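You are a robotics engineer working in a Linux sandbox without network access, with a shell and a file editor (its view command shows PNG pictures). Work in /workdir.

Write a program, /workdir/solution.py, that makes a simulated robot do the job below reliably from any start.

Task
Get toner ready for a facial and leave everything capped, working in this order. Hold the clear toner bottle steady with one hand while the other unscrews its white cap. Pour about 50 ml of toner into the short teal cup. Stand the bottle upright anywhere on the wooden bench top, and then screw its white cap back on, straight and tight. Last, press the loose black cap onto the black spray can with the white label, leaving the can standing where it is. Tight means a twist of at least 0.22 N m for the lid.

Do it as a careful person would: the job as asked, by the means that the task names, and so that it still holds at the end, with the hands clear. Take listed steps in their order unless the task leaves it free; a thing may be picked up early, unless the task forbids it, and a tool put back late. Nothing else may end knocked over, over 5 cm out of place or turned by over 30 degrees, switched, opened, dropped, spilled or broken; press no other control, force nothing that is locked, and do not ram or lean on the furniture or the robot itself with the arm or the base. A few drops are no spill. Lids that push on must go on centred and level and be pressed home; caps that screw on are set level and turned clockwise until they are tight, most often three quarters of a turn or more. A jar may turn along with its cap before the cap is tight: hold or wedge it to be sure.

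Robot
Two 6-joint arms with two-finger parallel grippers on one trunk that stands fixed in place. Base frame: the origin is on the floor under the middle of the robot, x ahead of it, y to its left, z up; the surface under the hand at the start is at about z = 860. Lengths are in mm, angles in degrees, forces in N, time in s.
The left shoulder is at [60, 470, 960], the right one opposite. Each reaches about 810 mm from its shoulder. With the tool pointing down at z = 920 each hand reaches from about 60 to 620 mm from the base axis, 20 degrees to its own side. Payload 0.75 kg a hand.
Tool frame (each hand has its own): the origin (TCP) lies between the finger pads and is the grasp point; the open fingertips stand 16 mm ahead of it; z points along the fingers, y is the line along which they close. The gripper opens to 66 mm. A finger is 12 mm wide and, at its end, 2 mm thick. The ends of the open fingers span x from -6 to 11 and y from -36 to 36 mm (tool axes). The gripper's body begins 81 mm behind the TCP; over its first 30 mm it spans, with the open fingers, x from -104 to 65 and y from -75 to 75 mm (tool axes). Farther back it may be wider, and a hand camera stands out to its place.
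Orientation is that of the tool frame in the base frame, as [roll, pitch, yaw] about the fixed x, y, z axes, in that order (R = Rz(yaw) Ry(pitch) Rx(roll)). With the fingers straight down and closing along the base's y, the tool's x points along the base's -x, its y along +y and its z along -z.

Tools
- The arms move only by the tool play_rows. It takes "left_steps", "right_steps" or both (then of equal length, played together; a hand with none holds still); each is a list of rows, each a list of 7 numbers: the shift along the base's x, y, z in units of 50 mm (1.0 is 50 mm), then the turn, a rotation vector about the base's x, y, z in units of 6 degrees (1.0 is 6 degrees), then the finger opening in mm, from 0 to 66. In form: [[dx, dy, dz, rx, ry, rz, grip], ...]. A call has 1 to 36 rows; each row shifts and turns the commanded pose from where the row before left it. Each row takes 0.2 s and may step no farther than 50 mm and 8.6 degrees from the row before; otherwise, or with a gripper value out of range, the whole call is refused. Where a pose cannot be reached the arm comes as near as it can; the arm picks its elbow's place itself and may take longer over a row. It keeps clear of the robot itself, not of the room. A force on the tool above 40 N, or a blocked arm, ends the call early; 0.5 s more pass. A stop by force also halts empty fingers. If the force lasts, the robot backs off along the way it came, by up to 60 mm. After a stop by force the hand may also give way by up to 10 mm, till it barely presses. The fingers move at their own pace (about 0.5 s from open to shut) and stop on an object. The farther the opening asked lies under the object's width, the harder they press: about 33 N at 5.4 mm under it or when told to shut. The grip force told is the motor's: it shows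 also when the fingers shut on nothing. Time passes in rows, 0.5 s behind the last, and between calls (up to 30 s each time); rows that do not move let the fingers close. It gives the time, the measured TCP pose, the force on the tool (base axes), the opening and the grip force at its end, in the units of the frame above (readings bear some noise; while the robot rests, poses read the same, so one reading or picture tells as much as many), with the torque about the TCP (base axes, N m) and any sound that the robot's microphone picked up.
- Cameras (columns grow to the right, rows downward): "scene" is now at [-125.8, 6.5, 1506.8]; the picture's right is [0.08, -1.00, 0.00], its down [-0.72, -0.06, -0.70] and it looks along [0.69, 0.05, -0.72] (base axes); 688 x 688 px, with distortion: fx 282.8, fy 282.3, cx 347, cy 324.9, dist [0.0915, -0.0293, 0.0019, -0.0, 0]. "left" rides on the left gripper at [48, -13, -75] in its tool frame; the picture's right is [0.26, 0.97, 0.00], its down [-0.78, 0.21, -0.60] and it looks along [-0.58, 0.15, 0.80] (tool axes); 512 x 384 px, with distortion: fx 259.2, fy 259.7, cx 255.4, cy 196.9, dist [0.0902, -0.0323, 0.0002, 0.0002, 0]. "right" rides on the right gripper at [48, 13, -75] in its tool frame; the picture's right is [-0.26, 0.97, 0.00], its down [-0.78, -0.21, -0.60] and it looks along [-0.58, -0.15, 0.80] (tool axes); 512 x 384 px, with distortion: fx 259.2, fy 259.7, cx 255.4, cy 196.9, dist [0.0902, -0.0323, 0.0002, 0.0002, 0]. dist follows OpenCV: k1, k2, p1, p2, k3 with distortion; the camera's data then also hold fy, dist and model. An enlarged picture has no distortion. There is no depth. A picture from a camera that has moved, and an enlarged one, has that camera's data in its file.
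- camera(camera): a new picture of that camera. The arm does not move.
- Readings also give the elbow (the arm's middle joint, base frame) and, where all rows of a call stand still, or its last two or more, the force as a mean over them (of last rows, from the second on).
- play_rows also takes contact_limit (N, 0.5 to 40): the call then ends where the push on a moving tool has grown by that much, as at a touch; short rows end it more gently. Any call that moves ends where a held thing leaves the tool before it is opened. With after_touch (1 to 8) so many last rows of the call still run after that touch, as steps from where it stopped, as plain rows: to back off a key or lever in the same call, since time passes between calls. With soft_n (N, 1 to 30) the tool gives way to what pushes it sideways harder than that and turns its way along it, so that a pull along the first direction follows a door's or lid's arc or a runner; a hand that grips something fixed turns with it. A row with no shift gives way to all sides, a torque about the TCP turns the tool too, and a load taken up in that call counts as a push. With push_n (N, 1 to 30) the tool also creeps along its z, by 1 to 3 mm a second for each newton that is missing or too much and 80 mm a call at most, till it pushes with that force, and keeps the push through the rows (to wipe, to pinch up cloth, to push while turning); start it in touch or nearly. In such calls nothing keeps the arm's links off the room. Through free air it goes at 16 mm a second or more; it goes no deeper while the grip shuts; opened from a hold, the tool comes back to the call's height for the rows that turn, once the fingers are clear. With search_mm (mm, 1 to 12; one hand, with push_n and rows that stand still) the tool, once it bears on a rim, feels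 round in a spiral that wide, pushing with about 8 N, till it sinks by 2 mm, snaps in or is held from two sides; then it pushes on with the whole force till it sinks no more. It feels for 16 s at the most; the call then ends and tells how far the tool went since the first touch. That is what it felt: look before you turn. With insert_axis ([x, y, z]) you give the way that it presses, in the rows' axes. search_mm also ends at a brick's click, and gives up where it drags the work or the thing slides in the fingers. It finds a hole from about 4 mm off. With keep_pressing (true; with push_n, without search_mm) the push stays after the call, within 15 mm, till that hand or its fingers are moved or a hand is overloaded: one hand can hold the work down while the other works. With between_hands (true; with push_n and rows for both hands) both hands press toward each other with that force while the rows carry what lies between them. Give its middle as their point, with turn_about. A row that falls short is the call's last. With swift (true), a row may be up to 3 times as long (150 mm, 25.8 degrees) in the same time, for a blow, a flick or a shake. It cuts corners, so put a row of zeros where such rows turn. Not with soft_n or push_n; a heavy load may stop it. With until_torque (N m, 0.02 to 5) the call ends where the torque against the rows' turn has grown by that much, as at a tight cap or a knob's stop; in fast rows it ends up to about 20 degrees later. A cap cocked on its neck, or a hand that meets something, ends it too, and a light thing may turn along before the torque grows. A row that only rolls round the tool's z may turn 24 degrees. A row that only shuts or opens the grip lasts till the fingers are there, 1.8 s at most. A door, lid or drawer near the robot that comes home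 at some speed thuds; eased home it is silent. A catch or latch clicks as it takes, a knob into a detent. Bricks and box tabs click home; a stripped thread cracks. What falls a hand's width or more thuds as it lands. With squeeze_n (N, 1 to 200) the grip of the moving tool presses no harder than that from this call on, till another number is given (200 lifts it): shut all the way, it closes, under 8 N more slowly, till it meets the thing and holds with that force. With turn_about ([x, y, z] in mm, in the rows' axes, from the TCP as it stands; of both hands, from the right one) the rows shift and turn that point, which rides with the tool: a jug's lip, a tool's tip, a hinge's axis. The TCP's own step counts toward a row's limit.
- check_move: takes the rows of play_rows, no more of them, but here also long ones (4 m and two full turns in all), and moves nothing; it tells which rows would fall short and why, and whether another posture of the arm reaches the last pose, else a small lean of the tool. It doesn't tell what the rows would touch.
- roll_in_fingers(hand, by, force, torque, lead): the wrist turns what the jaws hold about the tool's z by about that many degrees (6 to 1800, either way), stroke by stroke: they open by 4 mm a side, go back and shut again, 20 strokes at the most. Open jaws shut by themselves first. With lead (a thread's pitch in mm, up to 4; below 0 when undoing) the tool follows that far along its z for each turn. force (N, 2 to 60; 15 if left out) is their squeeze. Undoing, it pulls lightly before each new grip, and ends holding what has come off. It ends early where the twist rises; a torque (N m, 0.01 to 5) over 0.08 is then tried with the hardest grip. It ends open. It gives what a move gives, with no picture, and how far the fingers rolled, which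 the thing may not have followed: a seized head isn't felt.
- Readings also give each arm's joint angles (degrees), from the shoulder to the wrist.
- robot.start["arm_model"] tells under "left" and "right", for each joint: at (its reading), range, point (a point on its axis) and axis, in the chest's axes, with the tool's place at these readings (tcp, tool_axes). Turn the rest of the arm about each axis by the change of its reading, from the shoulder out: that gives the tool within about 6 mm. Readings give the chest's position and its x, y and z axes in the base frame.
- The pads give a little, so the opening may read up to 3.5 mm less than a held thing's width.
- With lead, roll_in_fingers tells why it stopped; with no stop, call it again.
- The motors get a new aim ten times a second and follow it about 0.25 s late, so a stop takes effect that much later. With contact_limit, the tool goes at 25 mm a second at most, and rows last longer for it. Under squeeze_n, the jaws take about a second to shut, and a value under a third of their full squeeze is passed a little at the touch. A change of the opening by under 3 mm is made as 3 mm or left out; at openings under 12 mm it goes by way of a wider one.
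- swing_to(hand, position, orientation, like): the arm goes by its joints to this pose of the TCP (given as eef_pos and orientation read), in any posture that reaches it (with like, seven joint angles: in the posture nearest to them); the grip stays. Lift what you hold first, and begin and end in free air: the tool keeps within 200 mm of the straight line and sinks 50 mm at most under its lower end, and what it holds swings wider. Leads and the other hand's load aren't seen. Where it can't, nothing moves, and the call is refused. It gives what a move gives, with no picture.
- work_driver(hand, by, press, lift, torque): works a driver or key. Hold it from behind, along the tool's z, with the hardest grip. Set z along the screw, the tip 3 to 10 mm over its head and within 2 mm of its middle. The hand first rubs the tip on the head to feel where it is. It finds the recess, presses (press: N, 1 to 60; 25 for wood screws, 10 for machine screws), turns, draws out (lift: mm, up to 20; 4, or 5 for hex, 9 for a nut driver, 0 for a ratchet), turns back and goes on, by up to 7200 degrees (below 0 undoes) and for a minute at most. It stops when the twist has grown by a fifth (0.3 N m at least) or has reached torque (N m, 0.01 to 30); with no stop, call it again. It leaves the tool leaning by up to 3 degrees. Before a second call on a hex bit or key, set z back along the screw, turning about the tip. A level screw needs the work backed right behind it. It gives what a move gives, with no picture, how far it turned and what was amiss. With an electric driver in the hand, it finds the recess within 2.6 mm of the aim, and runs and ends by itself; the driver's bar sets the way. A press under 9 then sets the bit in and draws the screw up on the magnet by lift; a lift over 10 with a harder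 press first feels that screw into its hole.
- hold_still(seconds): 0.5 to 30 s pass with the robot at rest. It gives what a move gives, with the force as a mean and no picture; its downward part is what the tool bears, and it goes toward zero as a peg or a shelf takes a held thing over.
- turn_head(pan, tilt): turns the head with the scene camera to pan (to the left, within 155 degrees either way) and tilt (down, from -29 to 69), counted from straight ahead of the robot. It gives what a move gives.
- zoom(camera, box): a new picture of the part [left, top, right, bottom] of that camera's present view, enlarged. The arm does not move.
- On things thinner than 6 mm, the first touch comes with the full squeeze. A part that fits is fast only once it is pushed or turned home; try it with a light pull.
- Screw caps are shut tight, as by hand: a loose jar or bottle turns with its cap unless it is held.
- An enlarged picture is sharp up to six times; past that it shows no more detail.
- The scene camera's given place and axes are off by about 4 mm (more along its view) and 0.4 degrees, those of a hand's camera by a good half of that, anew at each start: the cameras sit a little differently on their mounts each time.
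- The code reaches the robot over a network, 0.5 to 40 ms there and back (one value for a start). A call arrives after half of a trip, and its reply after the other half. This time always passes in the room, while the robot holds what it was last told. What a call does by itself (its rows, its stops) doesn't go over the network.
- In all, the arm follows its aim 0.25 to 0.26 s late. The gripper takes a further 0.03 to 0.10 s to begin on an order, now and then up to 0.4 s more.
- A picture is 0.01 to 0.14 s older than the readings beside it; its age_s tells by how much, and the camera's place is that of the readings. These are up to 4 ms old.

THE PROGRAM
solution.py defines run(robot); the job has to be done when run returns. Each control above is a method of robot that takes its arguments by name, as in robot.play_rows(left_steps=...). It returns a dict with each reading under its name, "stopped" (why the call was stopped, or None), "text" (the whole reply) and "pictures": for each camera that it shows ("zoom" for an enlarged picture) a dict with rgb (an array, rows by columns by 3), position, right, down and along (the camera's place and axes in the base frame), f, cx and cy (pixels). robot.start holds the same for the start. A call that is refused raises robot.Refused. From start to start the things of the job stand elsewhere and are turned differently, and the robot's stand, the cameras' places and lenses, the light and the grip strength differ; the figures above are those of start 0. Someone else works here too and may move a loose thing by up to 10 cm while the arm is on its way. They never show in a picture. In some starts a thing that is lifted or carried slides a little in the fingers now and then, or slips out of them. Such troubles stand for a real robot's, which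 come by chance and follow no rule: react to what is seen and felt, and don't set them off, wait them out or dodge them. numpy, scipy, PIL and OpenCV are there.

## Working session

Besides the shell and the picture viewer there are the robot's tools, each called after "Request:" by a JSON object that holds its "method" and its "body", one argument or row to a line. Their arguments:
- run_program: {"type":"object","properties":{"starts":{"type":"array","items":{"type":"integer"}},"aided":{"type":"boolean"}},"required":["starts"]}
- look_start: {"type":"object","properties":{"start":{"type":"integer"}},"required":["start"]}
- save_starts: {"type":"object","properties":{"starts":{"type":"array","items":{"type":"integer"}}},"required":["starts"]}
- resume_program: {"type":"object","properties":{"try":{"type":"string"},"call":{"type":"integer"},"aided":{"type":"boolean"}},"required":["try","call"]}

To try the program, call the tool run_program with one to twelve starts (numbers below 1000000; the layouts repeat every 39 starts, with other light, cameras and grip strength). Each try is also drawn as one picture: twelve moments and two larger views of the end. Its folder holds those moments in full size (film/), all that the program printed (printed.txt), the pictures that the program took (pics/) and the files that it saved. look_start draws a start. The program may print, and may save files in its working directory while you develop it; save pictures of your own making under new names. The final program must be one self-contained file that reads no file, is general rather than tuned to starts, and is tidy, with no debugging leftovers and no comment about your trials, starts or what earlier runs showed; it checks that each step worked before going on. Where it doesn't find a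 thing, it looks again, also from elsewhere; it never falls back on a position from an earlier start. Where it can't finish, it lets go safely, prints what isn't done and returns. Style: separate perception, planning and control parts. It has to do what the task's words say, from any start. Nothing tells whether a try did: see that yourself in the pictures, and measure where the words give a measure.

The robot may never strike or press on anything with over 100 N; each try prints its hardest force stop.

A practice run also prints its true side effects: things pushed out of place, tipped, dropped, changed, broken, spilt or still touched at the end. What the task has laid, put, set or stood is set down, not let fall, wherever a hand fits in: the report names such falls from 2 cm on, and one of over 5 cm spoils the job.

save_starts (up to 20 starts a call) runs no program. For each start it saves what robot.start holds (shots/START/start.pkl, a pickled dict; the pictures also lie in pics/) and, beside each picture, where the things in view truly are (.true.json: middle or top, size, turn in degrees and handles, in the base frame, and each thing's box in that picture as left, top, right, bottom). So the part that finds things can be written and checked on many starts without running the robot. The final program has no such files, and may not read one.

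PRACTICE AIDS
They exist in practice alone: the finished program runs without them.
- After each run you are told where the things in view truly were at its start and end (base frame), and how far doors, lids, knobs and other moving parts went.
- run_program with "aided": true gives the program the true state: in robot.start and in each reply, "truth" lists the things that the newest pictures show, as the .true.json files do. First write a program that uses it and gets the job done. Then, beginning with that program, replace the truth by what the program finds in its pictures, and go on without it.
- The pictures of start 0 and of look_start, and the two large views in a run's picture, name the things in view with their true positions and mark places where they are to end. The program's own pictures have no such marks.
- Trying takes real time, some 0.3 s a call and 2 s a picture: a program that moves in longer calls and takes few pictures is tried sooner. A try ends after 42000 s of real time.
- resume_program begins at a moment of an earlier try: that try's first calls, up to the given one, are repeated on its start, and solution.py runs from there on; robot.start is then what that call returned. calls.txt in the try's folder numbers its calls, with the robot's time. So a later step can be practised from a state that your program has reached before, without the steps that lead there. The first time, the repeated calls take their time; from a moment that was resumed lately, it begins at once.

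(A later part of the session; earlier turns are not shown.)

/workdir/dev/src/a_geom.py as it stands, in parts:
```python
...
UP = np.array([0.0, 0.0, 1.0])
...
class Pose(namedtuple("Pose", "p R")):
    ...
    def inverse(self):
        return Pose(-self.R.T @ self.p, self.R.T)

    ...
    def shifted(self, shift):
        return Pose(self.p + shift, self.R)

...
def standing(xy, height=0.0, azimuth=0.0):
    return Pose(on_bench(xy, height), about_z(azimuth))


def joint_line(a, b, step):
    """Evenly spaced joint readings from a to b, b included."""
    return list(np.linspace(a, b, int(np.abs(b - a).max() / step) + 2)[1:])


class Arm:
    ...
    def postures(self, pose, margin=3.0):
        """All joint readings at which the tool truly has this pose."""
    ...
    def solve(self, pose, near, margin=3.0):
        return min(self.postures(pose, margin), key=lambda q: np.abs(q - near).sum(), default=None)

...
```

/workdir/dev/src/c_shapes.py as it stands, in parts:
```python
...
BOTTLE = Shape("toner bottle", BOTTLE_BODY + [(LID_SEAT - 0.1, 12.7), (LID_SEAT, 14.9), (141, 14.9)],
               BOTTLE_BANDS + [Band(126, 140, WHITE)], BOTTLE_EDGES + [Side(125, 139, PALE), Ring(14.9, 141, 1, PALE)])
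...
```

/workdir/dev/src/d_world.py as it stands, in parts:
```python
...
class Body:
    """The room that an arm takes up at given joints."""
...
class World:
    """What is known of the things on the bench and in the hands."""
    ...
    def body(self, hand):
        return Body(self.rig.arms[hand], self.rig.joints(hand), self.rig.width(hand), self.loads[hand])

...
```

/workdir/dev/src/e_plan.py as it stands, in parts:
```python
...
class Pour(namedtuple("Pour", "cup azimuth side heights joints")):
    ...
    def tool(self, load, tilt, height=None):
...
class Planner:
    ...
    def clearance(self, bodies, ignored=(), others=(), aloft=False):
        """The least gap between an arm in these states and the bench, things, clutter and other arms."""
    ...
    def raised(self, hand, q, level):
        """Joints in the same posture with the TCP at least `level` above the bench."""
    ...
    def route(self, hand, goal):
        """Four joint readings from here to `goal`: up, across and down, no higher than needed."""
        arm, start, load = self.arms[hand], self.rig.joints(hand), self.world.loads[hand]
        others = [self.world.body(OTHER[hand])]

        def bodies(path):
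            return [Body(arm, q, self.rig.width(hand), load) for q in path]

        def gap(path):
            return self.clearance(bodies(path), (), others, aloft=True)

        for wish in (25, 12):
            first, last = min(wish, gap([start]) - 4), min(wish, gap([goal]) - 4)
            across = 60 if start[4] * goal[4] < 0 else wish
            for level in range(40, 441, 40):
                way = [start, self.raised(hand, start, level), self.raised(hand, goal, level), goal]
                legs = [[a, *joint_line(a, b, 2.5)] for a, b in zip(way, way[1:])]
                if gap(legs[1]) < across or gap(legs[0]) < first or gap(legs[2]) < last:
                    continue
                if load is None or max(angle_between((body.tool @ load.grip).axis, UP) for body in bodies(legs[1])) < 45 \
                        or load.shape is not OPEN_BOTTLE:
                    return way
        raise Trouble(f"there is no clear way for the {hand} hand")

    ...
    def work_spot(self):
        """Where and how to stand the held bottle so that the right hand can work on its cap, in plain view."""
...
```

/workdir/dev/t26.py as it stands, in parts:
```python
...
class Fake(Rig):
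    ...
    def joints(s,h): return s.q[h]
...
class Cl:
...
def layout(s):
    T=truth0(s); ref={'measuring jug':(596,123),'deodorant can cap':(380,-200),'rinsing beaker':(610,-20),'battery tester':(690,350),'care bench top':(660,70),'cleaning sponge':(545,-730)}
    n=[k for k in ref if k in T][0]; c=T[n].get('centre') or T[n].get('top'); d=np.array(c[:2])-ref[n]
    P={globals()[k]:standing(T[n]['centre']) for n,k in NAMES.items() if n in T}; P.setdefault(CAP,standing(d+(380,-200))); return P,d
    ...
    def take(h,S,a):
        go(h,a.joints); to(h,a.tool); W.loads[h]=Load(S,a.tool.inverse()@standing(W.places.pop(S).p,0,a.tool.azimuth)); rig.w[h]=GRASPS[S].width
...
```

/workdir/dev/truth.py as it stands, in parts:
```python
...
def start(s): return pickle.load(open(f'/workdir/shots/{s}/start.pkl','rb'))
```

```bash
cd /workdir/dev; cat src/z_dbg.py; echo ------; cat t26.py; echo ------; cat e20.py; echo -----; cat e19.py; echo ----; cat sv.py; cat lg.py; cat dv.py; cat truth.py
```

```text
import pickle, os, time
np.set_printoptions(suppress=True,linewidth=200,precision=2)
LOG=[]; TAG=['']; OUT=open('dbg.txt','w')
def say(*a): print(*a,file=OUT,flush=True)
class Spy:
    def __init__(s,robot):
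        s._r=robot; s.start=robot.start; s.Refused=robot.Refused; s.n=0; s.rig=None; s.truth={}
    def __getattr__(s,name):
        f=getattr(s._r,name)
        def g(**kw):
            s.n+=1; r=f(**kw)
            for t in r.get('truth') or []: s.truth[t['name']]=t
            if name in('camera','zoom'):
                pic=list(r['pictures'].values())[0]; v=s.rig._view(kw['camera'],pic)
                LOG.append(dict(tag=f'{s.n}:{TAG[0]}',cam=kw['camera']+('_zoom' if name=='zoom' else ''),pic=pic,pose=tuple(v.pose),truth=r.get('truth'),
                    tool={h:tuple(s.rig.pose(h)) for h in HANDS},read={k:v for k,v in s.rig.reading.items() if k not in('pictures','truth','arm_model')}))
            else:
                extra=[l for l in r['text'].split('\n') if not l.startswith(('left_','right_','chest','head','t:')) and 'joints allow' not in l]
                if extra or r['stopped']: say('   !',s.n,name,r['stopped'],extra)
            return r
        return g
def show(rig,h,tag=''):
    r=rig.reading; P=rig.pose(h); say(f"[{rig.robot.n} t{r['t']}]",tag,h,P.p,'z',P.axis,'F',rig.force(h),'T',r[h+'_torque'],'g',r[h+'_grip_width'],r[h+'_finger_force'],'q',rig.joints(h).round(0))
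def truth(rig,names=('toner bottle','lid')):
    rig.picture('scene')
    for n in names:
        t=rig.robot.truth.get(n); say('      truth',{k:v for k,v in t.items() if k not in('size','box')})
    return rig.robot.truth
def savelog(): pickle.dump(LOG,open('log.pkl','wb'))
def dump(rig,name,**kw):
    pickle.dump(dict(start=rig.robot.start,err={h:rig.arms[h].error for h in HANDS},scene=rig.calibration.scene_error,opening=rig.opening,command={h:tuple(rig.command[h]) for h in HANDS},**kw),open(f'/workdir/dev/st_{name}.pkl','wb'))
def restore(robot,name):
    d=pickle.load(open(f'/workdir/dev/st_{name}.pkl','rb')); now=robot.start; spy=Spy(robot); spy.start=d['start']; rig=Rig(spy); spy.rig=rig
    for h in HANDS: rig.arms[h].error=d['err'][h]
    rig.calibration.scene_error=d['scene']; rig.opening=d["opening"]; rig.command={h:Pose(*d["command"][h]) for h in HANDS}; rig.call('hold_still',seconds=.5)
    return rig,d
def look(rig,tag,p,r=110):
    TAG[0]=tag; return rig.zoom('scene',np.array(p,float),r)
def calib(rig):
    for h in HANDS:
        a=rig.arms[h]; rig.swing(h,a.solve(Pose(np.array([230,a.side*560.,1150]),tool_axes(0,90)),np.array([0,0,80,0,100,0])))
    TAG[0]='map'
    views=[rig.zoom('scene',on_bench((x,y)),150) for x in (340,560) for y in (-260,0,260,480)]
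    rig.calibration.grain_map=GrainMap(views); TAG[0]='cal'
    for h in HANDS:
        a=rig.arms[h]; s=a.side
        for x,y,z,daz,pitch,roll in[(330,330,1090,0,90,-60),(300,60,1090,0,90,0),(420,160,1090,0,80,90),(330,40,1090,0,80,-90),(400,60,1130,20,25,100),(330,180,1130,-25,20,-120),(440,300,1110,-20,45,120)]:
            p=np.array([x,y*s,z]); R=tool_axes(heading(p-a.shoulder)+daz*s,pitch,roll*s)
            q=a.solve(Pose(p,R),np.array([45,0,100,0,60 if pitch>40 else -30,roll]))
            rig.swing(h,q); rig.play(h,[rig.command[h]]); ok=rig.calibration.add(h,rig.joints(h),rig.picture(h).picture); say(h,q.round(0),ok)
        rig.swing(h,a.solve(Pose(np.array([230,a.side*560.,1150]),tool_axes(0,90)),np.array([0,0,80,0,100,0])))
    C=rig.calibration; say([round(C.misfit(t,C.scene_error,rig.arms[t.hand].error).std(),2).item() for t in C.ties]); say(C.scene_error,rig.arms['left'].error,rig.arms['right'].error)
------
from sv import *
from truth import start
import time,sys
exec(open('src/f_rig.py').read())
class Fake(Rig):
    def __init__(s,st):
        s.robot=type('R',(),{'start':st}); s.arms={h:Arm(st,h) for h in HANDS}; s.calibration=Calibration(s.arms); s.lenses=dict(st['pictures'])
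        s.q={h:np.array([-28,-29,100,0,109,-28.]) for h in HANDS}; s.w=dict.fromkeys(HANDS,66.)
    def joints(s,h): return s.q[h]
    def read_pose(s,h): return s.arms[h].read_pose(s.q[h])
    def width(s,h): return s.w[h]
class Cl:
    def __init__(s,dx,dy):
        s.front=232+dx; s.c=[(596+dx,123+dy,60,140),(610+dx,-20+dy,42,110),(590+dx,190+dy,25,100),(692+dx,-56+dy,55,80),(690+dx,350+dy,60,45)]+[(650+dx,169+32*k+dy,10,55) for k in range(4)]
    def distance(s,p): return np.min([box_distance(np.stack([np.hypot(p[...,0]-x,p[...,1]-y)-r,p[...,2]-860-h],-1)) for x,y,r,h in s.c],0)
def layout(s):
    T=truth0(s); ref={'measuring jug':(596,123),'deodorant can cap':(380,-200),'rinsing beaker':(610,-20),'battery tester':(690,350),'care bench top':(660,70),'cleaning sponge':(545,-730)}
    n=[k for k in ref if k in T][0]; c=T[n].get('centre') or T[n].get('top'); d=np.array(c[:2])-ref[n]
    P={globals()[k]:standing(T[n]['centre']) for n,k in NAMES.items() if n in T}; P.setdefault(CAP,standing(d+(380,-200))); return P,d
def sim(s,shift=None):
    P,d=layout(s); rig=Fake(start(s)); W=World(rig); W.places=P; W.clutter=Cl(*d); pl=Planner(rig,W); out=[]; park=rig.q['left'].copy()
    if shift: shift(W)
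    def go(h,q): way=pl.route(h,q); rig.q[h]=q; return int(rig.arms[h].true_pose(way[1]).p[2]-860)
    def to(h,p): rig.q[h]=rig.arms[h].solve(p,rig.q[h])
    def take(h,S,a):
        go(h,a.joints); to(h,a.tool); W.loads[h]=Load(S,a.tool.inverse()@standing(W.places.pop(S).p,0,a.tool.azimuth)); rig.w[h]=GRASPS[S].width
    def lift(h,d=30): to(h,rig.pose(h).shifted(d*UP))
    def put(h,a): go(h,a.joints); to(h,a.tool); S=W.loads[h].shape; W.places[S]=standing(W.held_pose(h).p); W.loads[h]=None; rig.w[h]=GRASPS[S].opening; return W.places[S].p[:2].round()
    def back(h,d): to(h,backed(rig.pose(h),d))
    def desc(h,a,p): return '%d/%d'%(np.degrees(np.arcsin(-a.tool.axis[2])).round(),(a.tool.azimuth-pl.radial(h,p)+180)%360-180)
    st='take'
    try:
        a=pl.take('left',BOTTLE,(10,20,30,40)); out.append('B'+desc('left',a,a.tool.p)); take('left',BOTTLE,a); lift('left')
        st='spot'; a=pl.work_spot(); w=put('left',a); out.append(f'W{w}'+desc('left',a,a.tool.p))
        back('left',80); st='hold'; take('left',BOTTLE,Approach(*pl.taking('left',BOTTLE,W.places[BOTTLE],a.tool.azimuth,10,-1)[2]))
        st='turn'; a=pl.turning(w,W.body('left'))[2]; go('right',a.joints); to('right',a.tool); out.append('q6=%d'%rig.q['right'][5]); rig.q['right'][5]=-75
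        W.loads['left']=Load(OPEN_BOTTLE,W.loads['left'].grip); W.loads['right']=nominal_load(LID,90); rig.w['right']=28; lift('right',45)
        st='aside'; out.append('L%s'%put('right',pl.put_aside('right'))); back('right',45); rig.w['right']=66
        st='pour'; lift('left'); p=pl.pour(); out.append('P%d/%d h%d'%((p.azimuth-pl.radial('left',p.cup.p)),p.side,p.heights[3])); go('left',p.joints[0])
        st='watch'; q=pl.watch(p); go('right',q); e=rig.lens('right').pose.p-p.cup.p-45*UP; out.append('E%d/%d'%(90-angle_between(e,UP),np.linalg.norm(e))); go('right',park)
        st='spot2'; a=pl.work_spot(); w=put('left',a); out.append(f'W{w}'); back('left',80); take('left',OPEN_BOTTLE,pl.taking('left',OPEN_BOTTLE,W.places[OPEN_BOTTLE],a.tool.azimuth,10,-1)[2])
        st='lid'; take('right',LID,pl.take('right',LID,(90,))); lift('right'); a=pl.lid_azimuth(w); go('right',a.joints); out.append('q6=%d'%a.joints[5])
        W.loads=dict.fromkeys(HANDS); W.places[BOTTLE]=standing(w); rig.w=dict.fromkeys(HANDS,66.); back('left',80); go('right',park); go('left',park)
        st='cap'; h,a=pl.take_cap(); out.append(h+desc(h,a,a.tool.p)); take(h,CAP,a); lift(h); st='can'; a=pl.cap_over_can(h); go(h,a.joints); out.append(desc(h,a,a.tool.p))
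    except (Trouble,TypeError,AttributeError) as e: out.append(f'FAIL {st} {e}'[:70]); out.append({k.name[-6:]:v.p[:2].round().tolist() for k,v in W.places.items()})
    return out
if __name__=='__main__':
    for s in map(int,sys.argv[1:]):
        t=time.time(); print(s,*sim(s),'t%.0f'%(time.time()-t),flush=True)
------
def go(rig,h,q):
    q0=rig.joints(h); way=[q0,q]
    if q0[4]*q[4]<0: way=[q0,q0*[1,1,1,0,1,1],q*[1,1,1,0,1,1],q]
    path=[x for a,b in zip(way,way[1:]) for x in np.linspace(a,b,int(np.abs(a-b).max()/6)+2)[1:]]
    st=rig.play_joints(h,path+[q,q])
    if st or np.abs(rig.joints(h)-q).max()>5: say('DEVIATE',h,st,q,rig.joints(h)); rig.swing(h,q)
def run(robot):
    spy=Spy(robot); rig=Rig(spy); spy.rig=rig
    try:
        park={h:rig.arms[h].solve(Pose(np.array([230,rig.arms[h].side*560.,1150]),tool_axes(0,90)),np.array([0,0,80,0,100,0])) for h in HANDS}
        for h in HANDS: go(rig,h,park[h])
        TAG[0]='map'
        views=[rig.zoom('scene',on_bench((x,y)),150) for x in (340,560) for y in (-260,0,260,480)]
        rig.calibration.grain_map=GrainMap(views); TAG[0]='cal'; J=[]
        for h in HANDS:
            a=rig.arms[h]; s=a.side
            for x,y,z,daz,pitch,roll in[(330,330,1090,0,90,-60),(300,60,1090,0,90,0),(420,160,1090,0,80,90),(330,40,1090,0,80,-90),(400,60,1130,20,25,100),(330,180,1130,-25,20,-120),(440,300,1110,-20,45,120)]:
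                p=np.array([x,y*s,z]); R=tool_axes(heading(p-a.shoulder)+daz*s,pitch,roll*s)
                q=a.solve(Pose(p,R),np.array([45,0,100,0,60 if pitch>40 else -30,roll]))
                go(rig,h,q); ok=rig.calibration.add(h,rig.joints(h),rig.picture(h).picture); J.append(rig.joints(h)); say(h,q.round(0),ok)
            go(rig,h,park[h])
        C=rig.calibration; say([round(C.misfit(t,C.scene_error,rig.arms[t.hand].error).std(),2).item() for t in C.ties]); say(C.scene_error,rig.arms['left'].error,rig.arms['right'].error)
        TAG[0]='post'
        for y in (-130,130,390): rig.zoom('scene',on_bench((440,y),40),220)
        pickle.dump(dict(start=robot.start,err={h:rig.arms[h].error for h in HANDS},scene=C.scene_error,J=J,truth=spy.truth),open('cal.pkl','wb')); say('end',spy.n,rig.reading['t'])
    finally: savelog()
-----
def jac(A,q):
    P=A.read_pose(q); return np.stack([P.step_to(A.read_pose(q+.01*e))/.01 for e in np.eye(6)],1)*np.r_[[180/np.pi/1000]*3,[1]*3][:,None]
def run(robot):
    rig,d=restore(robot,'can0'); A=rig.arms['right']; N=('deodorant can','deodorant can cap'); h='right'; g=Pose(*d['g']); K=Pose(*d['K']); az=d['az']; D=[]
    C=np.array([.2,.22,.15,.6,.6,.6])
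    try:
        def over(z): return Pose(K.p+[0,0,z],about_z(heading(K.p-A.shoulder)-az))@g.inverse()
        rig.move(h,over(89),mm=4); H=over(92)
        for k in range(16):
            q=rig.fine_joints(h); qc=least_squares(lambda x:A.read_pose(x).step_to(rig.command[h]),q).x; J=jac(A,q)
            P=rig.pose(h); goal=Pose(np.r_[H.p[:2],P.p[2]],H.R); fix=A.solve(goal,q)-A.solve(P,q)
            qn=qc+C*(J.T@[0,0,-2.5,0,0,0])+.6*fix
            st=rig.play(h,rig.command[h].line_to(A.read_pose(qn),3,1)); show(rig,h,f'k{k}'); say('   off',H.step_to(rig.pose(h)),'lead',qn-rig.fine_joints(h),'tau/N',J.T@[0,0,-1,0,0,0]); truth(rig,N)
            if st or rig.force(h)[2]>36: break
        look(rig,'pressed',K.p+[0,0,90],60)
        P=rig.pose(h); rig.play(h,rig.command[h].line_to(rig.read_pose(h),5,1)); show(rig,h,'relaxed'); truth(rig,N)
        rig.move(h,P.shifted([0,0,12]),mm=3); show(rig,h,'pull'); truth(rig,N); rig.move(h,P.shifted([0,0,0]),mm=3)
        rig.grip(h,OPEN); rig.move(h,rig.pose(h).shifted([0,0,70])); truth(rig,N); look(rig,'end',K.p+[0,0,90],60); rig.picture(h)
    finally: savelog()
----
from dv import *
from truth import truth as truth0
STARTS=[1,4,5,7,10,13,16,19,22,27,31,36]
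NAMES={'toner bottle':'BOTTLE','mixing cup':'CUP','deodorant can':'CAN','deodorant can cap':'CAP'}
def survey(s):
    d=pickle.load(open(rdir(f'27:{s}')+'/cal.pkl','rb')); L=load(f'27:{s}'); arms={h:Arm(d['start'],h) for h in HANDS}
    for h in HANDS: arms[h].error=d['err'][h]
    C=Calibration(arms); C.scene_error=d['scene']
    scene=[C.scene_view(e['pic']) for e in L if e['cam']=='scene_zoom']
    hand=[C.hand_view(e['cam'],j,e['pic']) for e,j in zip([e for e in L if e['cam'] in HANDS],d['J'])]
    return scene[:8],hand,scene[8:],arms,d['truth']
import sys,pickle,glob
from PIL import Image, ImageDraw
def rdir(run):
    a=str(run).split(':'); return sorted(glob.glob(f'/workdir/runs/{int(a[0]):03d}_'+(f'start{a[1]}' if len(a)>1 else '*')))[0]
def load(run): return pickle.load(open(rdir(run)+'/log.pkl','rb'))
def montage(ims,labels,cols,size=None,out='/workdir/dev/v.png'):
    ims=[Image.fromarray(i).convert('RGB') for i in ims]
    if size: ims=[im.resize((size,int(im.height*size/im.width)),Image.LANCZOS) for im in ims]
    w=max(i.width for i in ims); rows=[ims[k:k+cols] for k in range(0,len(ims),cols)]
    W=Image.new('RGB',(w*min(cols,len(ims)),sum(max(i.height for i in r) for r in rows))); y=0;k=0
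    for r in rows:
        for j,im in enumerate(r):
            ImageDraw.Draw(im).text((3,3),str(labels[k]),fill=(255,0,0)); W.paste(im,(j*w,y)); k+=1
        y+=max(i.height for i in r)
    W.save(out)
if __name__=='__main__':
    L=load(sys.argv[1])
    if len(sys.argv)==2:
        print(' '.join(f"{i}:{e['cam']}:{e['tag']}" for i,e in enumerate(L)))
    else:
        idx=[int(x) for x in sys.argv[4:]]
        montage([L[i]['pic']['rgb'] for i in idx],[f"{i} {L[i]['tag']}" for i in idx],int(sys.argv[2]),int(sys.argv[3]) or None)
import glob
exec(''.join(open(f).read() for f in sorted(glob.glob('/workdir/dev/src/[a-e]_*.py'))))
from lg import *
np.set_printoptions(suppress=True,linewidth=200,precision=2)
def V(e): return View(e['pic'],Pose(*e['pose']))
def rect(v,base,axis=UP,half=45,lo=-15,hi=165,s=4):
    """picture resampled on the plane through the axis that faces the camera"""
    side=unit(np.cross(base-v.pose.p,axis)); b,a=np.meshgrid(np.arange(hi,lo,-1/s),np.arange(-half,half,1/s),indexing='ij')
    im,ok=v.sample(base+a[...,None]*side+b[...,None]*axis); im[~ok]=0
    n=np.cross(side,axis)
    def to(P):
        d=P-v.pose.p; t=((base-v.pose.p)@n)/(d@n); H=v.pose.p+d*t[...,None]-base
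        return np.stack([(H@side+half)*s,(hi-H@axis)*s],-1)
    return im,to
def rings(im,to,pose,prof,col=(255,0,0),step=6):
    a=np.radians(np.arange(0,360,step))
    for r,z in prof:
        for u,w in to(pose.apply(np.c_[r*np.cos(a),r*np.sin(a),0*a+z])):
            if 0<=u<im.shape[1]-1 and 0<=w<im.shape[0]-1: im[int(round(w)),int(round(u))]=col
def overlay(v,shape,pose,hidden=None,crop=True,size=420,im=None):
    r=EdgeFinder(v,hidden).search(shape,pose,1.5); src=v.rgb
    if r is None: return cv2.resize(src,(size,size))
    uv=v.project(pose.apply(r[0])); c=(uv.min(0)+uv.max(0))/2; h=np.ptp(uv,axis=0).max()*.6; s=size/2/h
    M=np.array([[s,0,size/2-s*c[0]],[0,s,size/2-s*c[1]]]); im=cv2.warpAffine(src,M,(size,size),flags=cv2.INTER_CUBIC)
    for p,f,w in zip(uv,r[2],r[3]):
        if w>.3: cv2.circle(im,tuple(np.round(M@[*f,1]).astype(int).tolist()),1,(0,255,0),-1)
        cv2.circle(im,tuple(np.round(M@[*p,1]).astype(int).tolist()),1,(255,0,0),-1)
    return im
import json,pickle,glob,os
def truth(s):
    T={}
    for c in ['scene','left','right']:
        for t in json.load(open(f'/workdir/shots/{s}/pics/000_{c}.true.json'))['things']:
            T.setdefault(t['name'],t)
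    return T
def start(s): return pickle.load(open(f'/workdir/shots/{s}/start.pkl','rb'))
```

```bash
cd /workdir/dev; (timeout 550 python3 t26.py $(seq 4 21) > /tmp/a.txt 2>&1 &) ; timeout 550 python3 t26.py $(seq 22 38) > /tmp/b.txt 2>&1; sleep 20; cut -c1-230 /tmp/a.txt /tmp/b.txt
```

```text
4 B10/40 FAIL take there is no clear way for the left hand {'bottle': [481.0, 150.0], 'al cup': [444.0, 264.0], 'ay can': [364.0, 12.0], 'ck cap': [380.0, -150.0]} t2
5 B20/20 W[292. -20.]20/-15 q6=75 L[ 292. -260.] P0/1 h97 E51/260 W[292. -20.] q6=-80 right60/-19 60/0 t10
6 B20/0 W[342. -40.]20/-15 q6=74 L[ 342. -200.] P0/1 h97 E40/500 W[342. -40.] q6=-89 right38/30 38/0 t8
7 B20/0 W[292. -40.]20/-15 q6=75 L[ 292. -260.] P0/1 h97 E51/499 W[312. -60.] q6=-140 right45/30 45/0 t10
8 B10/0 W[ 412. -100.]10/-45 q6=75 L[ 472. -300.] P0/1 h97 E51/419 W[ 412. -100.] q6=-99 right60/-20 60/0 t11
9 B10/0 W[342. -60.]10/0 q6=75 L[ 342. -300.] P0/1 h97 E39/500 W[342. -60.] q6=-140 FAIL cap cannot unpack non-iterable NoneType object {'al cup': [604.0, 396.0], 'ay can': [361.0, -169.0], 'ck cap': [430.0, -150.0], 'bottle': [34
10 B20/0 FAIL take there is no clear way for the left hand {'bottle': [330.0, 107.0], 'al cup': [435.0, 252.0], 'ay can': [350.0, 35.0], 'ck cap': [380.0, -150.0]} t1
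11 B20/-10 W[292. -20.]20/-15 q6=75 L[ 292. -200.] P0/1 h97 E48/500 W[292. -20.] q6=-79 right45/30 45/0 t8
12 B20/0 W[292.   0.]20/0 q6=75 L[ 292. -160.] P-10/1 h97 E47/499 W[292.  -0.] q6=-90 left45/-70 45/-20 t13
13 B20/0 W[ 312. -240.]20/15 q6=75 L[ 312. -380.] P0/1 h97 E43/499 W[ 292. -220.] q6=-80 right60/50 60/0 t12
14 B10/0 W[342. -40.]10/0 q6=75 L[ 342. -200.] P0/1 h97 E52/339 W[342. -40.] q6=-89 right38/30 38/0 t6
15 B20/20 W[342. -40.]20/-15 q6=75 L[ 342. -260.] P0/1 h97 E51/419 W[342. -80.] q6=-90 right32/30 32/-20 t8
22 B20/0 W[292. -80.]20/-15 q6=74 L[ 292. -260.] P0/1 h97 E51/339 W[292. -80.] q6=-79 right52/30 52/0 t10
23 B20/0 FAIL take there is no clear way for the left hand {'bottle': [425.0, 265.0], 'al cup': [572.0, 338.0], 'ay can': [479.0, -16.0], 'ck cap': [380.0, -150.0]} t1
24 B20/0 W[ 342. -100.]20/15 q6=75 L[ 342. -260.] P10/1 h97 E43/499 W[ 342. -100.] q6=-140 right52/40 52/0 t8
25 B20/40 W[292. -40.]20/15 q6=75 L[ 292. -300.] P0/1 h97 E51/259 W[292. -60.] q6=-80 right60/-20 60/0 t9
26 B20/-20 FAIL take there is no clear way for the left hand {'bottle': [316.0, 267.0], 'al cup': [548.0, 460.0], 'ay can': [386.0, 31.0], 'ck cap': [380.0, -100.0]} t2
27 B20/50 FAIL take there is no clear way for the left hand {'bottle': [396.0, 188.0], 'al cup': [383.0, 299.0], 'ay can': [456.0, 62.0], 'ck cap': [380.0, -100.0]} t2
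28 B20/-10 W[292. -40.]20/-15 q6=75 L[ 292. -260.] P0/1 h97 E43/500 W[312. -60.] q6=-140 right60/20 60/0 t9
29 B20/0 W[292. -40.]20/-15 q6=75 L[ 292. -260.] P0/1 h97 E47/500 W[312. -60.] q6=-140 right60/20 60/0 t9
30 B20/-10 FAIL take there is no clear way for the left hand {'bottle': [325.0, -2.0], 'al cup': [459.0, 471.0], 'ay can': [443.0, -38.0], 'ck cap': [380.0, -150.0]} t1
31 B20/0 FAIL spot unsupported operand type(s) for +: 'NoneType' and 'float' {'al cup': [520.0, 457.0], 'ay can': [318.0, 15.0], 'ck cap': [380.0, -100.0]} t3
32 B20/0 W[292. -40.]20/-15 q6=74 L[ 292. -260.] P0/1 h97 E43/499 W[312. -60.] q6=-140 right60/0 60/0 t11
33 B20/0 FAIL take there is no clear way for the left hand {'bottle': [277.0, 138.0], 'al cup': [423.0, 197.0], 'ay can': [296.0, -42.0], 'ck cap': [380.0, -150.0]} t1
34 B20/-10 FAIL take there is no clear way for the left hand {'bottle': [404.0, 76.0], 'al cup': [413.0, 370.0], 'ay can': [304.0, -155.0], 'ck cap': [380.0, -150.0]} t1
35 B20/0 FAIL take there is no clear way for the left hand {'bottle': [327.0, 189.0], 'al cup': [531.0, 325.0], 'ay can': [499.0, -20.0], 'ck cap': [430.0, -150.0]} t1
36 B20/0 FAIL take there is no clear way for the left hand {'bottle': [283.0, 87.0], 'al cup': [477.0, 336.0], 'ay can': [442.0, -65.0], 'ck cap': [380.0, -200.0]} t1
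37 B20/0 FAIL take there is no clear way for the left hand {'bottle': [366.0, 170.0], 'al cup': [538.0, 336.0], 'ay can': [549.0, -102.0], 'ck cap': [380.0, -200.0]} t1
38 B10/10 W[292. -20.]10/0 q6=74 L[ 292. -300.] P0/1 h97 E52/260 W[292. -20.] q6=-140 right60/-20 60/60 t12
```

View /workdir/start0/pics/000_scene.png

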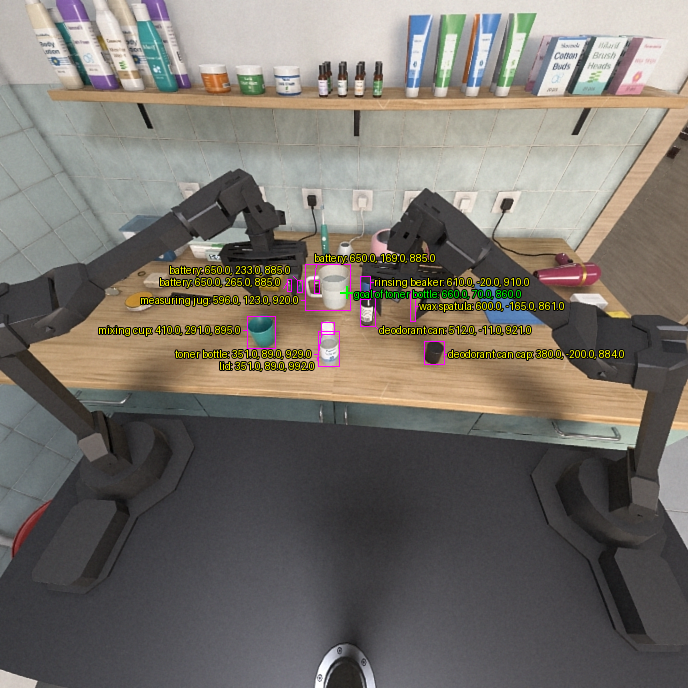

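```bash
cd /workdir/dev; cut -c1-200 /tmp/a.txt | tail -6; cat > t27.py <<'E'
from t26 import *
for s in (4,10,23,36):
    P,d=layout(s); rig=Fake(start(s)); W=World(rig); W.places=P; W.clutter=Cl(*d); pl=Planner(rig,W)
    a=pl.take('left',BOTTLE,(10,20,30,40)); print(s,a.joints.round(0)); arm=rig.arms['left']; st=rig.joints('left')
    def gap(path): return pl.clearance([Body(arm,q,66) for q in path],(),[W.body('right')],aloft=True)
    print('start',gap([st]),'goal',gap([a.joints]))
    for level in range(80,441,80):
        way=[st,pl.raised('left',st,level),pl.raised('left',a.joints,level),a.joints]; legs=[[x,*joint_line(x,y,2.5)] for x,y in zip(way,way[1:])]
        print(level,[round(gap(l)) for l in legs],way[2].round(0))
E
python3 t27.py
```

```text
16 B10/0 W[312. -60.]10/0 q6=74 L[ 292. -260.] P0/1 h97 E52/260 W[312. -60.] q6=-140 right52/30 52/0 t8
17 B20/-10 FAIL spot unsupported operand type(s) for +: 'NoneType' and 'float' {'al cup': [408.0, 331.0], 'ay can': [385.0, 8.0], 'ck cap': [380.0, -100.0]} t3
18 B10/-10 FAIL take there is no clear way for the left hand {'bottle': [446.0, 71.0], 'al cup': [368.0, 408.0], 'ay can': [370.0, 20.0], 'ck cap': [430.0, -150.0]} t2
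19 B20/-10 FAIL spot unsupported operand type(s) for +: 'NoneType' and 'float' {'al cup': [464.0, 439.0], 'ay can': [492.0, 157.0], 'ck cap': [380.0, -50.0]} t6
20 B20/0 FAIL take there is no clear way for the left hand {'bottle': [399.0, 110.0], 'al cup': [535.0, 366.0], 'ay can': [464.0, 22.0], 'ck cap': [380.0, -100.0]} t1
21 B20/20 W[292.   0.]20/0 q6=74 L[ 292. -160.] P-20/1 h97 E51/419 W[292.  -0.] q6=-90 right38/30 38/0 t13
4 [ 66.  24. 117.  80. -69. -38.]
start 59.89999999999998 goal 33.034722704246064
80 [60, -5, 33] [ 66.  24. 117.  80. -69. -38.]
160 [60, 31, 33] [ 66.  13. 115.  85. -67. -53.]
240 [60, 60, 33] [ 66.   5. 108.  91. -67. -69.]
320 [60, 60, 33] [ 66.   1.  97.  97. -68. -85.]
400 [60, 60, 33] [ 66. -15. 117.  80. -69. -38.]
10 [ 53.  -9. 153.   0. -34.  -0.]
start 59.700000000000045 goal 42.85830375377405
80 [60, 18, 43] [ 53.  -9. 153.   0. -34.  -0.]
160 [60, 44, 43] [ 53. -22. 147.   0. -15.  -0.]
240 [60, 60, 43] [ 53. -31. 153.   0. -34.  -0.]
320 [60, 60, 43] [ 53. -43. 153.   0. -34.  -0.]
400 [60, 60, 43] [ 53. -55. 153.   0. -34.  -0.]
23 [ 29. -15. 159.  -0. -34.   0.]
start 59.89999999999998 goal 42.85830375377397
80 [60, 20, 43] [ 29. -15. 159.  -0. -34.   0.]
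160 [60, 36, 43] [ 29. -26. 159.  -0. -34.   0.]
240 [60, 60, 43] [ 29. -39. 159.  -0. -34.   0.]
320 [60, 60, 43] [ 29. -53. 159.  -0. -34.   0.]
400 [60, 60, 43] [ 29. -66. 159.  -0. -34.   0.]
36 [ 60. -10. 155.   0. -34.  -0.]
start 59.799999999999955 goal 42.858303753773946
80 [60, 25, 43] [ 60. -10. 155.   0. -34.  -0.]
160 [60, 43, 43] [ 60. -24. 148.   0. -15.   0.]
240 [60, 60, 43] [ 60. -33. 155.   0. -34.  -0.]
320 [60, 60, 43] [ 60. -45. 155.   0. -34.  -0.]
400 [60, 60, 43] [ 60. -58. 155.   0. -34.  -0.]
```

```bash
cd /workdir/dev; sed -i 's/across = 60 if/across = 50 if/' src/e_plan.py; cat > t27.py <<'E'
from t26 import *
for s in (17,19,31):
    P,d=layout(s); rig=Fake(start(s)); W=World(rig); W.places=P; W.clutter=Cl(*d); pl=Planner(rig,W); print({k.name[-6:]:v.p[:2].round().tolist() for k,v in W.places.items()})
    a=pl.take('left',BOTTLE,(10,20,30,40)); arm=rig.arms['left']; print(s,a.joints.round(0),arm.postures(a.tool,0))
    rig.q['left']=arm.solve(a.tool.shifted(30*UP),a.joints); print(rig.q['left'])
    W.loads['left']=Load(BOTTLE,a.tool.inverse()@standing(W.places.pop(BOTTLE).p,0,a.tool.azimuth)); rig.w['left']=47.5
    b=pl.work_spot(); print(b and (b.joints,b.tool.p,arm.postures(b.tool,0)))
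print(arm.limits)
E
python3 t27.py
```

```text
{'bottle': [443.0, 89.0], 'al cup': [408.0, 331.0], 'ay can': [385.0, 8.0], 'ck cap': [380.0, -100.0]}
17 [ 36.   6. 134. -34. -34.  22.] [array([  39.6 ,   20.31,  118.68,  151.75,   31.46, -160.7 ]), array([ 39.6 ,  20.31, 118.68, -28.25, -31.46,  19.3 ])]
[ 39.6   16.06 117.71 -33.01 -26.97  24.75]Traceback (most recent call last):
  File "/workdir/dev/t27.py", line 7, in <module>
    b=pl.work_spot(); print(b and (b.joints,b.tool.p,arm.postures(b.tool,0)))
  File "<string>", line 1157, in work_spot
  File "<string>", line 988, in best_of
  File "<string>", line 1151, in judge
  File "<string>", line 801, in __init__
  File "<string>", line 188, in true_pose
TypeError: unsupported operand type(s) for +: 'NoneType' and 'float'
```

```bash
cd /workdir/dev; wc -c e1[0-8].py e[7-9].py; for f in e9 e10 e11 e12; do echo "#### $f"; cat $f.py | cut -c1-260; done
```

```text
 3249 e10.py
 2782 e11.py
 2574 e12.py
 1075 e13.py
 3767 e14.py
 1155 e15.py
 2560 e16.py
  620 e17.py
 1054 e18.py
 2037 e7.py
 1603 e8.py
 1422 e9.py
23898 total
#### e9
def roll(rig,h,by,rise=0,rate=12,**o):
    n=int(np.ceil(abs(by)/rate)); ax=-rig.read_pose(h).axis
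    return rig.play(h,[np.r_[ax*rise/n,ax*by/n]]*n,**o)
def run(robot):
    rig,d=restore(robot,'oncap0'); T=d['T']; L=rig.arms['left']; A=rig.arms['right']; held=Pose(*d['held'])
    try:
        top=np.array([325.5,-69,1002.5]); G=Pose(top-[0,0,1],rig.pose('right').R)
        rig.move('right',G,within=.8)
        for k in range(5):
            roll(rig,'right',-75 if k==0 else -150,rate=20); G=Pose(G.p,tool_axes(0,90)@about_z(0)); cur=rig.pose('right'); G=Pose(G.p,turn_between(cur.axis,-UP)@cur.R); rig.settle('right',G,.8); show(rig,'right','back')
            rig.grip('right',SHUT); show(rig,'right','shut')
            for j in range(3):
                roll(rig,'right',50,rise=.5); show(rig,'right','  turn')
            G=G.shifted([0,0,1.2]); show(rig,'left')
            TAG[0]=f'k{k}'; rig.picture('right'); rig.zoom('left',top-[0,0,15],35); look(rig,f'k{k}',top,50); truth(rig)
            if k<4: rig.grip('right',40); truth(rig,('lid',))
        P=rig.pose('right'); say(rig.move('right',P.shifted([0,0,25]),mm=3,contact_limit=15)); show(rig,'right','lifted'); show(rig,'left'); TAG[0]='lifted';rig.picture('right'); rig.zoom('left',top-[0,0,5],45); look(rig,f'lifted',top,50); truth(rig)
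        dump(rig,'off0',T=T,held=tuple(held),C=d['C'],W=d['W']); say('off at',rig.robot.n)
    finally: savelog()
#### e10
def run(robot):
    spy=Spy(robot); rig=Rig(spy); spy.rig=rig; L=rig.arms['left']; A=rig.arms['right']
    try:
        calib(rig); T=truth(rig); dump(rig,'cal0',T=T); say('calibrated at',spy.n)
        c=np.array(T['toner bottle']['centre']); v=look(rig,'bottle',c,80)
        f=fit_shape(BOTTLE,standing(c),[EdgeFinder(v)],reaches=(12,6,3,1.5,1)); say('bottle',f.pose.p,f.support); B=f.pose
        c=np.array(T['mixing cup']['centre']); v2=look(rig,'cup',c,60)
        f=fit_shape(CUP,standing(c),[EdgeFinder(v2)],reaches=(12,6,3,1.5,1)); say('cup',f.pose.p,f.support); C=f.pose
        az=heading(B.p-L.shoulder); R=tool_axes(az,10); G=Pose(B.p+[0,0,66],R); out=about_z(az)[:,0]
        pre=G.shifted(-75*out+[0,0,10]); q=L.solve(pre.shifted([0,0,130]),np.array([45,0,100,0,-30,0])); say(q)
        rig.swing('left',q); rig.move('left',pre); show(rig,'left','pre'); say(pre.step_to(rig.pose('left')))
        rig.move('left',G,mm=8);  say(G.step_to(rig.pose('left'))); rig.settle('left',G,.8); show(rig,'left','at')
        rig.grip('left',SHUT); show(rig,'left','shut'); truth(rig)
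        held=rig.pose('left').inverse()@B
        rig.move('left',rig.pose('left').shifted([0,0,30]),mm=8); show(rig,'left','lift')
        W=Pose(on_bench((330,-70)),about_z(heading(on_bench((330,-70))-L.shoulder)-az))
        rig.move('left',W.shifted([0,0,30])@held.inverse()); show(rig,'left','over')
        rig.move('left',W.shifted([0,0,-2])@held.inverse(),mm=4); show(rig,'left','down'); truth(rig)
        B=rig.pose('left')@held; v=look(rig,'b',B.p+[0,0,75],80)
        f=fit_shape(LID,B@Pose(np.array([0,0,LID_SEAT]),np.eye(3)),[EdgeFinder(v)],spread=(10,10,1,1,1)); say('lid',f.pose.p,f.pose.axis,f.support)
        top=f.pose.apply([0,0,18]); az=heading(top-A.shoulder); R=tool_axes(az,90,-90); G=Pose(top-[0,0,1],R)
        q=A.solve(G.shifted([0,0,90]),np.array([45,0,100,0,60,0])); say(q); rig.swing('right',q)
        rig.move('right',G.shifted([0,0,40])); show(rig,'right','above'); TAG[0]='above'; rz=rig.zoom('right',top,30)
        f=fit_shape(LID,f.pose,[EdgeFinder(x) for x in (rz,v)],spread=(10,10,1,1,1)); say('lid',f.pose.p,f.pose.axis,f.support)
        top=f.pose.apply([0,0,18]); G=Pose(top-[0,0,1],R)
        rig.grip('right',44); rig.move('right',G,mm=6); say(G.step_to(rig.pose('right'))); rig.settle('right',G,.8); show(rig,'right','at')
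        dump(rig,'oncap0',T=T,held=tuple(held),C=tuple(C),W=tuple(W)); say('oncap at',rig.robot.n)
        for k in range(3):
            if k: rig.grip('right',40); rig.roll('right',-160,rate=22); show(rig,'right','back')
            rig.grip('right',SHUT); show(rig,'right','shut')
            for j in range(4):
                rig.roll('right',40,rise=.45); show(rig,'right','  turn')
            show(rig,'left')
            TAG[0]=f'k{k}'; rig.picture('right'); rig.zoom('left',top-[0,0,15],35); look(rig,f'k{k}',top,50); truth(rig)
        P=rig.pose('right'); say(rig.move('right',P.shifted([0,0,25]),mm=3)); show(rig,'right','lifted'); show(rig,'left'); TAG[0]='lifted';rig.picture('right'); rig.zoom('left',top-[0,0,5],45); look(rig,f'lifted',top,50); truth(rig)
        dump(rig,'off0',T=T,held=tuple(held),C=tuple(C),W=tuple(W)); say('off at',rig.robot.n)
    finally: savelog()
#### e11
def boxpts(b,s=12):
    g=np.meshgrid(*[np.linspace(b[2*i],b[2*i+1],2+int((b[2*i+1]-b[2*i])/s)) for i in range(3)]); return np.stack(g,-1).reshape(-1,3)
HULL=np.concatenate([boxpts(b) for b in [(-28,28,-76,76,-98,-72),(-38,32,-27,27,-140,-75),(-112,-35,-25,25,-140,-95),(30,65,-25,25,-92,-70),(-35,35,-35,35,-220,-140),(-30,30,-55,55,-72,-45),(-15,15,-40,40,-45,-10),(-6,11,-30,30,-10,16)]])
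aa=np.radians(np.arange(0,360,15)); BP=np.concatenate([np.c_[BOTTLE.radius_at(z)*np.cos(aa),BOTTLE.radius_at(z)*np.sin(aa),0*aa+z] for z in np.arange(0,138,5.)])
def pour_pose(C,az,held,th,side=1):
    u=about_z(az)[:,0]; tip=side*np.cross(u,UP); R0=about_z(az-heading(held.inverse().axis))
    R=turn(side*th*u)@R0; lip=R0.T@(11*tip)+[0,0,138]
    for hgt in np.arange(88,260,1.):
        B=Pose(C.p-8*tip+[0,0,hgt]-R@lip,R); P=B@held.inverse(); pts=np.r_[B.apply(BP),P.apply(HULL)]
        floor=np.where(np.linalg.norm((pts-C.p)[:,:2],axis=1)<43,70,0)+860
        if (pts[:,2]-floor).min()>10: return P,hgt
def run(robot):
    rig,d=restore(robot,'oncap0'); T=d['T']; L=rig.arms['left']; A=rig.arms['right']; held=Pose(*d['held']); C=Pose(*d['C']); W=Pose(*d['W'])
    try:
        top=rig.pose('right').p
        rig.roll('right',-170,rate=22)
        for k in range(3):
            if k: rig.grip('right',40); rig.roll('right',-150,rate=22)
            rig.grip('right',SHUT); show(rig,'right','shut'); rig.roll('right',150,rise=1.0); show(rig,'right','  turn'); truth(rig)
        P=rig.pose('right'); say(rig.move('right',P.shifted([0,0,25]),mm=3)); show(rig,'right','lifted'); show(rig,'left'); TAG[0]='lifted';rig.picture('right'); rig.zoom('left',top-[0,0,5],45); look(rig,f'lifted',top,50); truth(rig)
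        rig.move('right',P.shifted([0,0,60])); rig.move('right',P.shifted([-20,-200,80]),mm=25); TAG[0]='away'; rig.picture('right'); rig.zoom('left',top-[0,0,15],35); look(rig,'open',top-[0,0,20],45); look(rig,'open',top-[0,0,60],80)
        dump(rig,'off0',T=T,held=tuple(held),C=tuple(C),W=tuple(W)); say('off at',rig.robot.n)
        az=heading(C.p-L.shoulder)-5
        rig.move('left',rig.pose('left').shifted([0,0,110]),mm=12); P,hgt=pour_pose(C,az,held,0); say(hgt); rig.move('left',P.shifted([0,0,10]),mm=20)
        rig.follow('left',[pour_pose(C,az,held,th)[0] for th in range(4,57,4)]); show(rig,'left','56')
        dump(rig,'tilt0',T=T,held=tuple(held),C=tuple(C),W=tuple(W)); say('tilt at',rig.robot.n)
        for th in range(58,92,3):
            P,hgt=pour_pose(C,az,held,th); rig.move('left',P,degrees=1); rig.call('hold_still',seconds=2); show(rig,'left',f'{th} h{hgt} {angle_between((rig.pose("left")@held).axis,UP):.1f}')
            look(rig,f'{th}',C.p+[0,30,70],85); rig.picture('left'); truth(rig,('toner bottle','mixing cup'))
    finally: savelog()
#### e12
def boxpts(b,s=12):
    g=np.meshgrid(*[np.linspace(b[2*i],b[2*i+1],2+int((b[2*i+1]-b[2*i])/s)) for i in range(3)]); return np.stack(g,-1).reshape(-1,3)
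HULL=np.concatenate([boxpts(b) for b in [(-28,28,-76,76,-98,-72),(-38,32,-27,27,-140,-75),(-112,-35,-25,25,-140,-95),(30,65,-25,25,-92,-70),(-35,35,-35,35,-220,-140),(-30,30,-55,55,-72,-45),(-15,15,-40,40,-45,-10),(-6,11,-30,30,-10,16)]])
aa=np.radians(np.arange(0,360,15)); BP=np.concatenate([np.c_[BOTTLE.radius_at(z)*np.cos(aa),BOTTLE.radius_at(z)*np.sin(aa),0*aa+z] for z in np.arange(0,138,5.)])
def pour_pose(C,az,held,th,side=1):
    u=about_z(az)[:,0]; tip=side*np.cross(u,UP); R0=about_z(az-heading(held.inverse().axis))
    R=turn(side*th*u)@R0; lip=R0.T@(11*tip)+[0,0,138]
    for hgt in np.arange(88,260,1.):
        B=Pose(C.p-8*tip+[0,0,hgt]-R@lip,R); P=B@held.inverse(); pts=np.r_[B.apply(BP),P.apply(HULL)]
        floor=np.where(np.linalg.norm((pts-C.p)[:,:2],axis=1)<43,70,0)+860
        if (pts[:,2]-floor).min()>10: return P,hgt
def aim(rig,h,eye,target,pixel,spin):
    lens=rig.lens(h); mount=rig.pose(h).inverse()@lens.pose; ray=lens.pose.R.T@lens.rays(np.array([pixel],float))[0]
    w=unit(target-eye); R=turn(spin*w)@turn_between(lens.pose.R@ray,w)@lens.pose.R
    return Pose(eye,R)@mount.inverse()
def run(robot):
    rig,d=restore(robot,'tilt0'); T=d['T']; L=rig.arms['left']; A=rig.arms['right']; held=Pose(*d['held']); C=Pose(*d['C']); W=Pose(*d['W'])
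    try:
        az=heading(C.p-L.shoulder)-5; best=None
        for back in range(170,260,10):
            eye=C.p+[0,0,320]+back*unit((A.shoulder-C.p)*[1,1,0])
            for spin in sorted(range(-180,180,15),key=abs):
                P=aim(rig,'right',eye,C.p+[0,0,40],(150,70),spin); q=A.solve(P,rig.joints('right'))
                if q is not None and abs(q[4])>15 and best is None: best=q; say(back,spin,q,P.p,P.axis)
        q0=rig.joints('right'); rig.play_joints('right',list(np.linspace(q0,best,40)[1:])); show(rig,'right'); TAG[0]='empty'; rig.picture('right'); rig.zoom('right',C.p+[0,0,45],55); look(rig,'empty',C.p+[0,0,40],50)
        rig.follow('left',[pour_pose(C,az,held,th)[0] for th in range(58,75,2)])
        for th in (78,81,84,87,90,93,97,102,108):
            P,hgt=pour_pose(C,az,held,th); rig.move('left',P,degrees=1)
            for w in (0,2,4,10):
                if w: rig.call('hold_still',seconds=w)
                TAG[0]=f'{angle_between((rig.pose("left")@held).axis,UP):.1f} t{rig.reading["t"]}'; rig.zoom('right',C.p+[0,0,45],55)
            look(rig,f'{th}',C.p+[0,0,40],50)
    finally: savelog()
```

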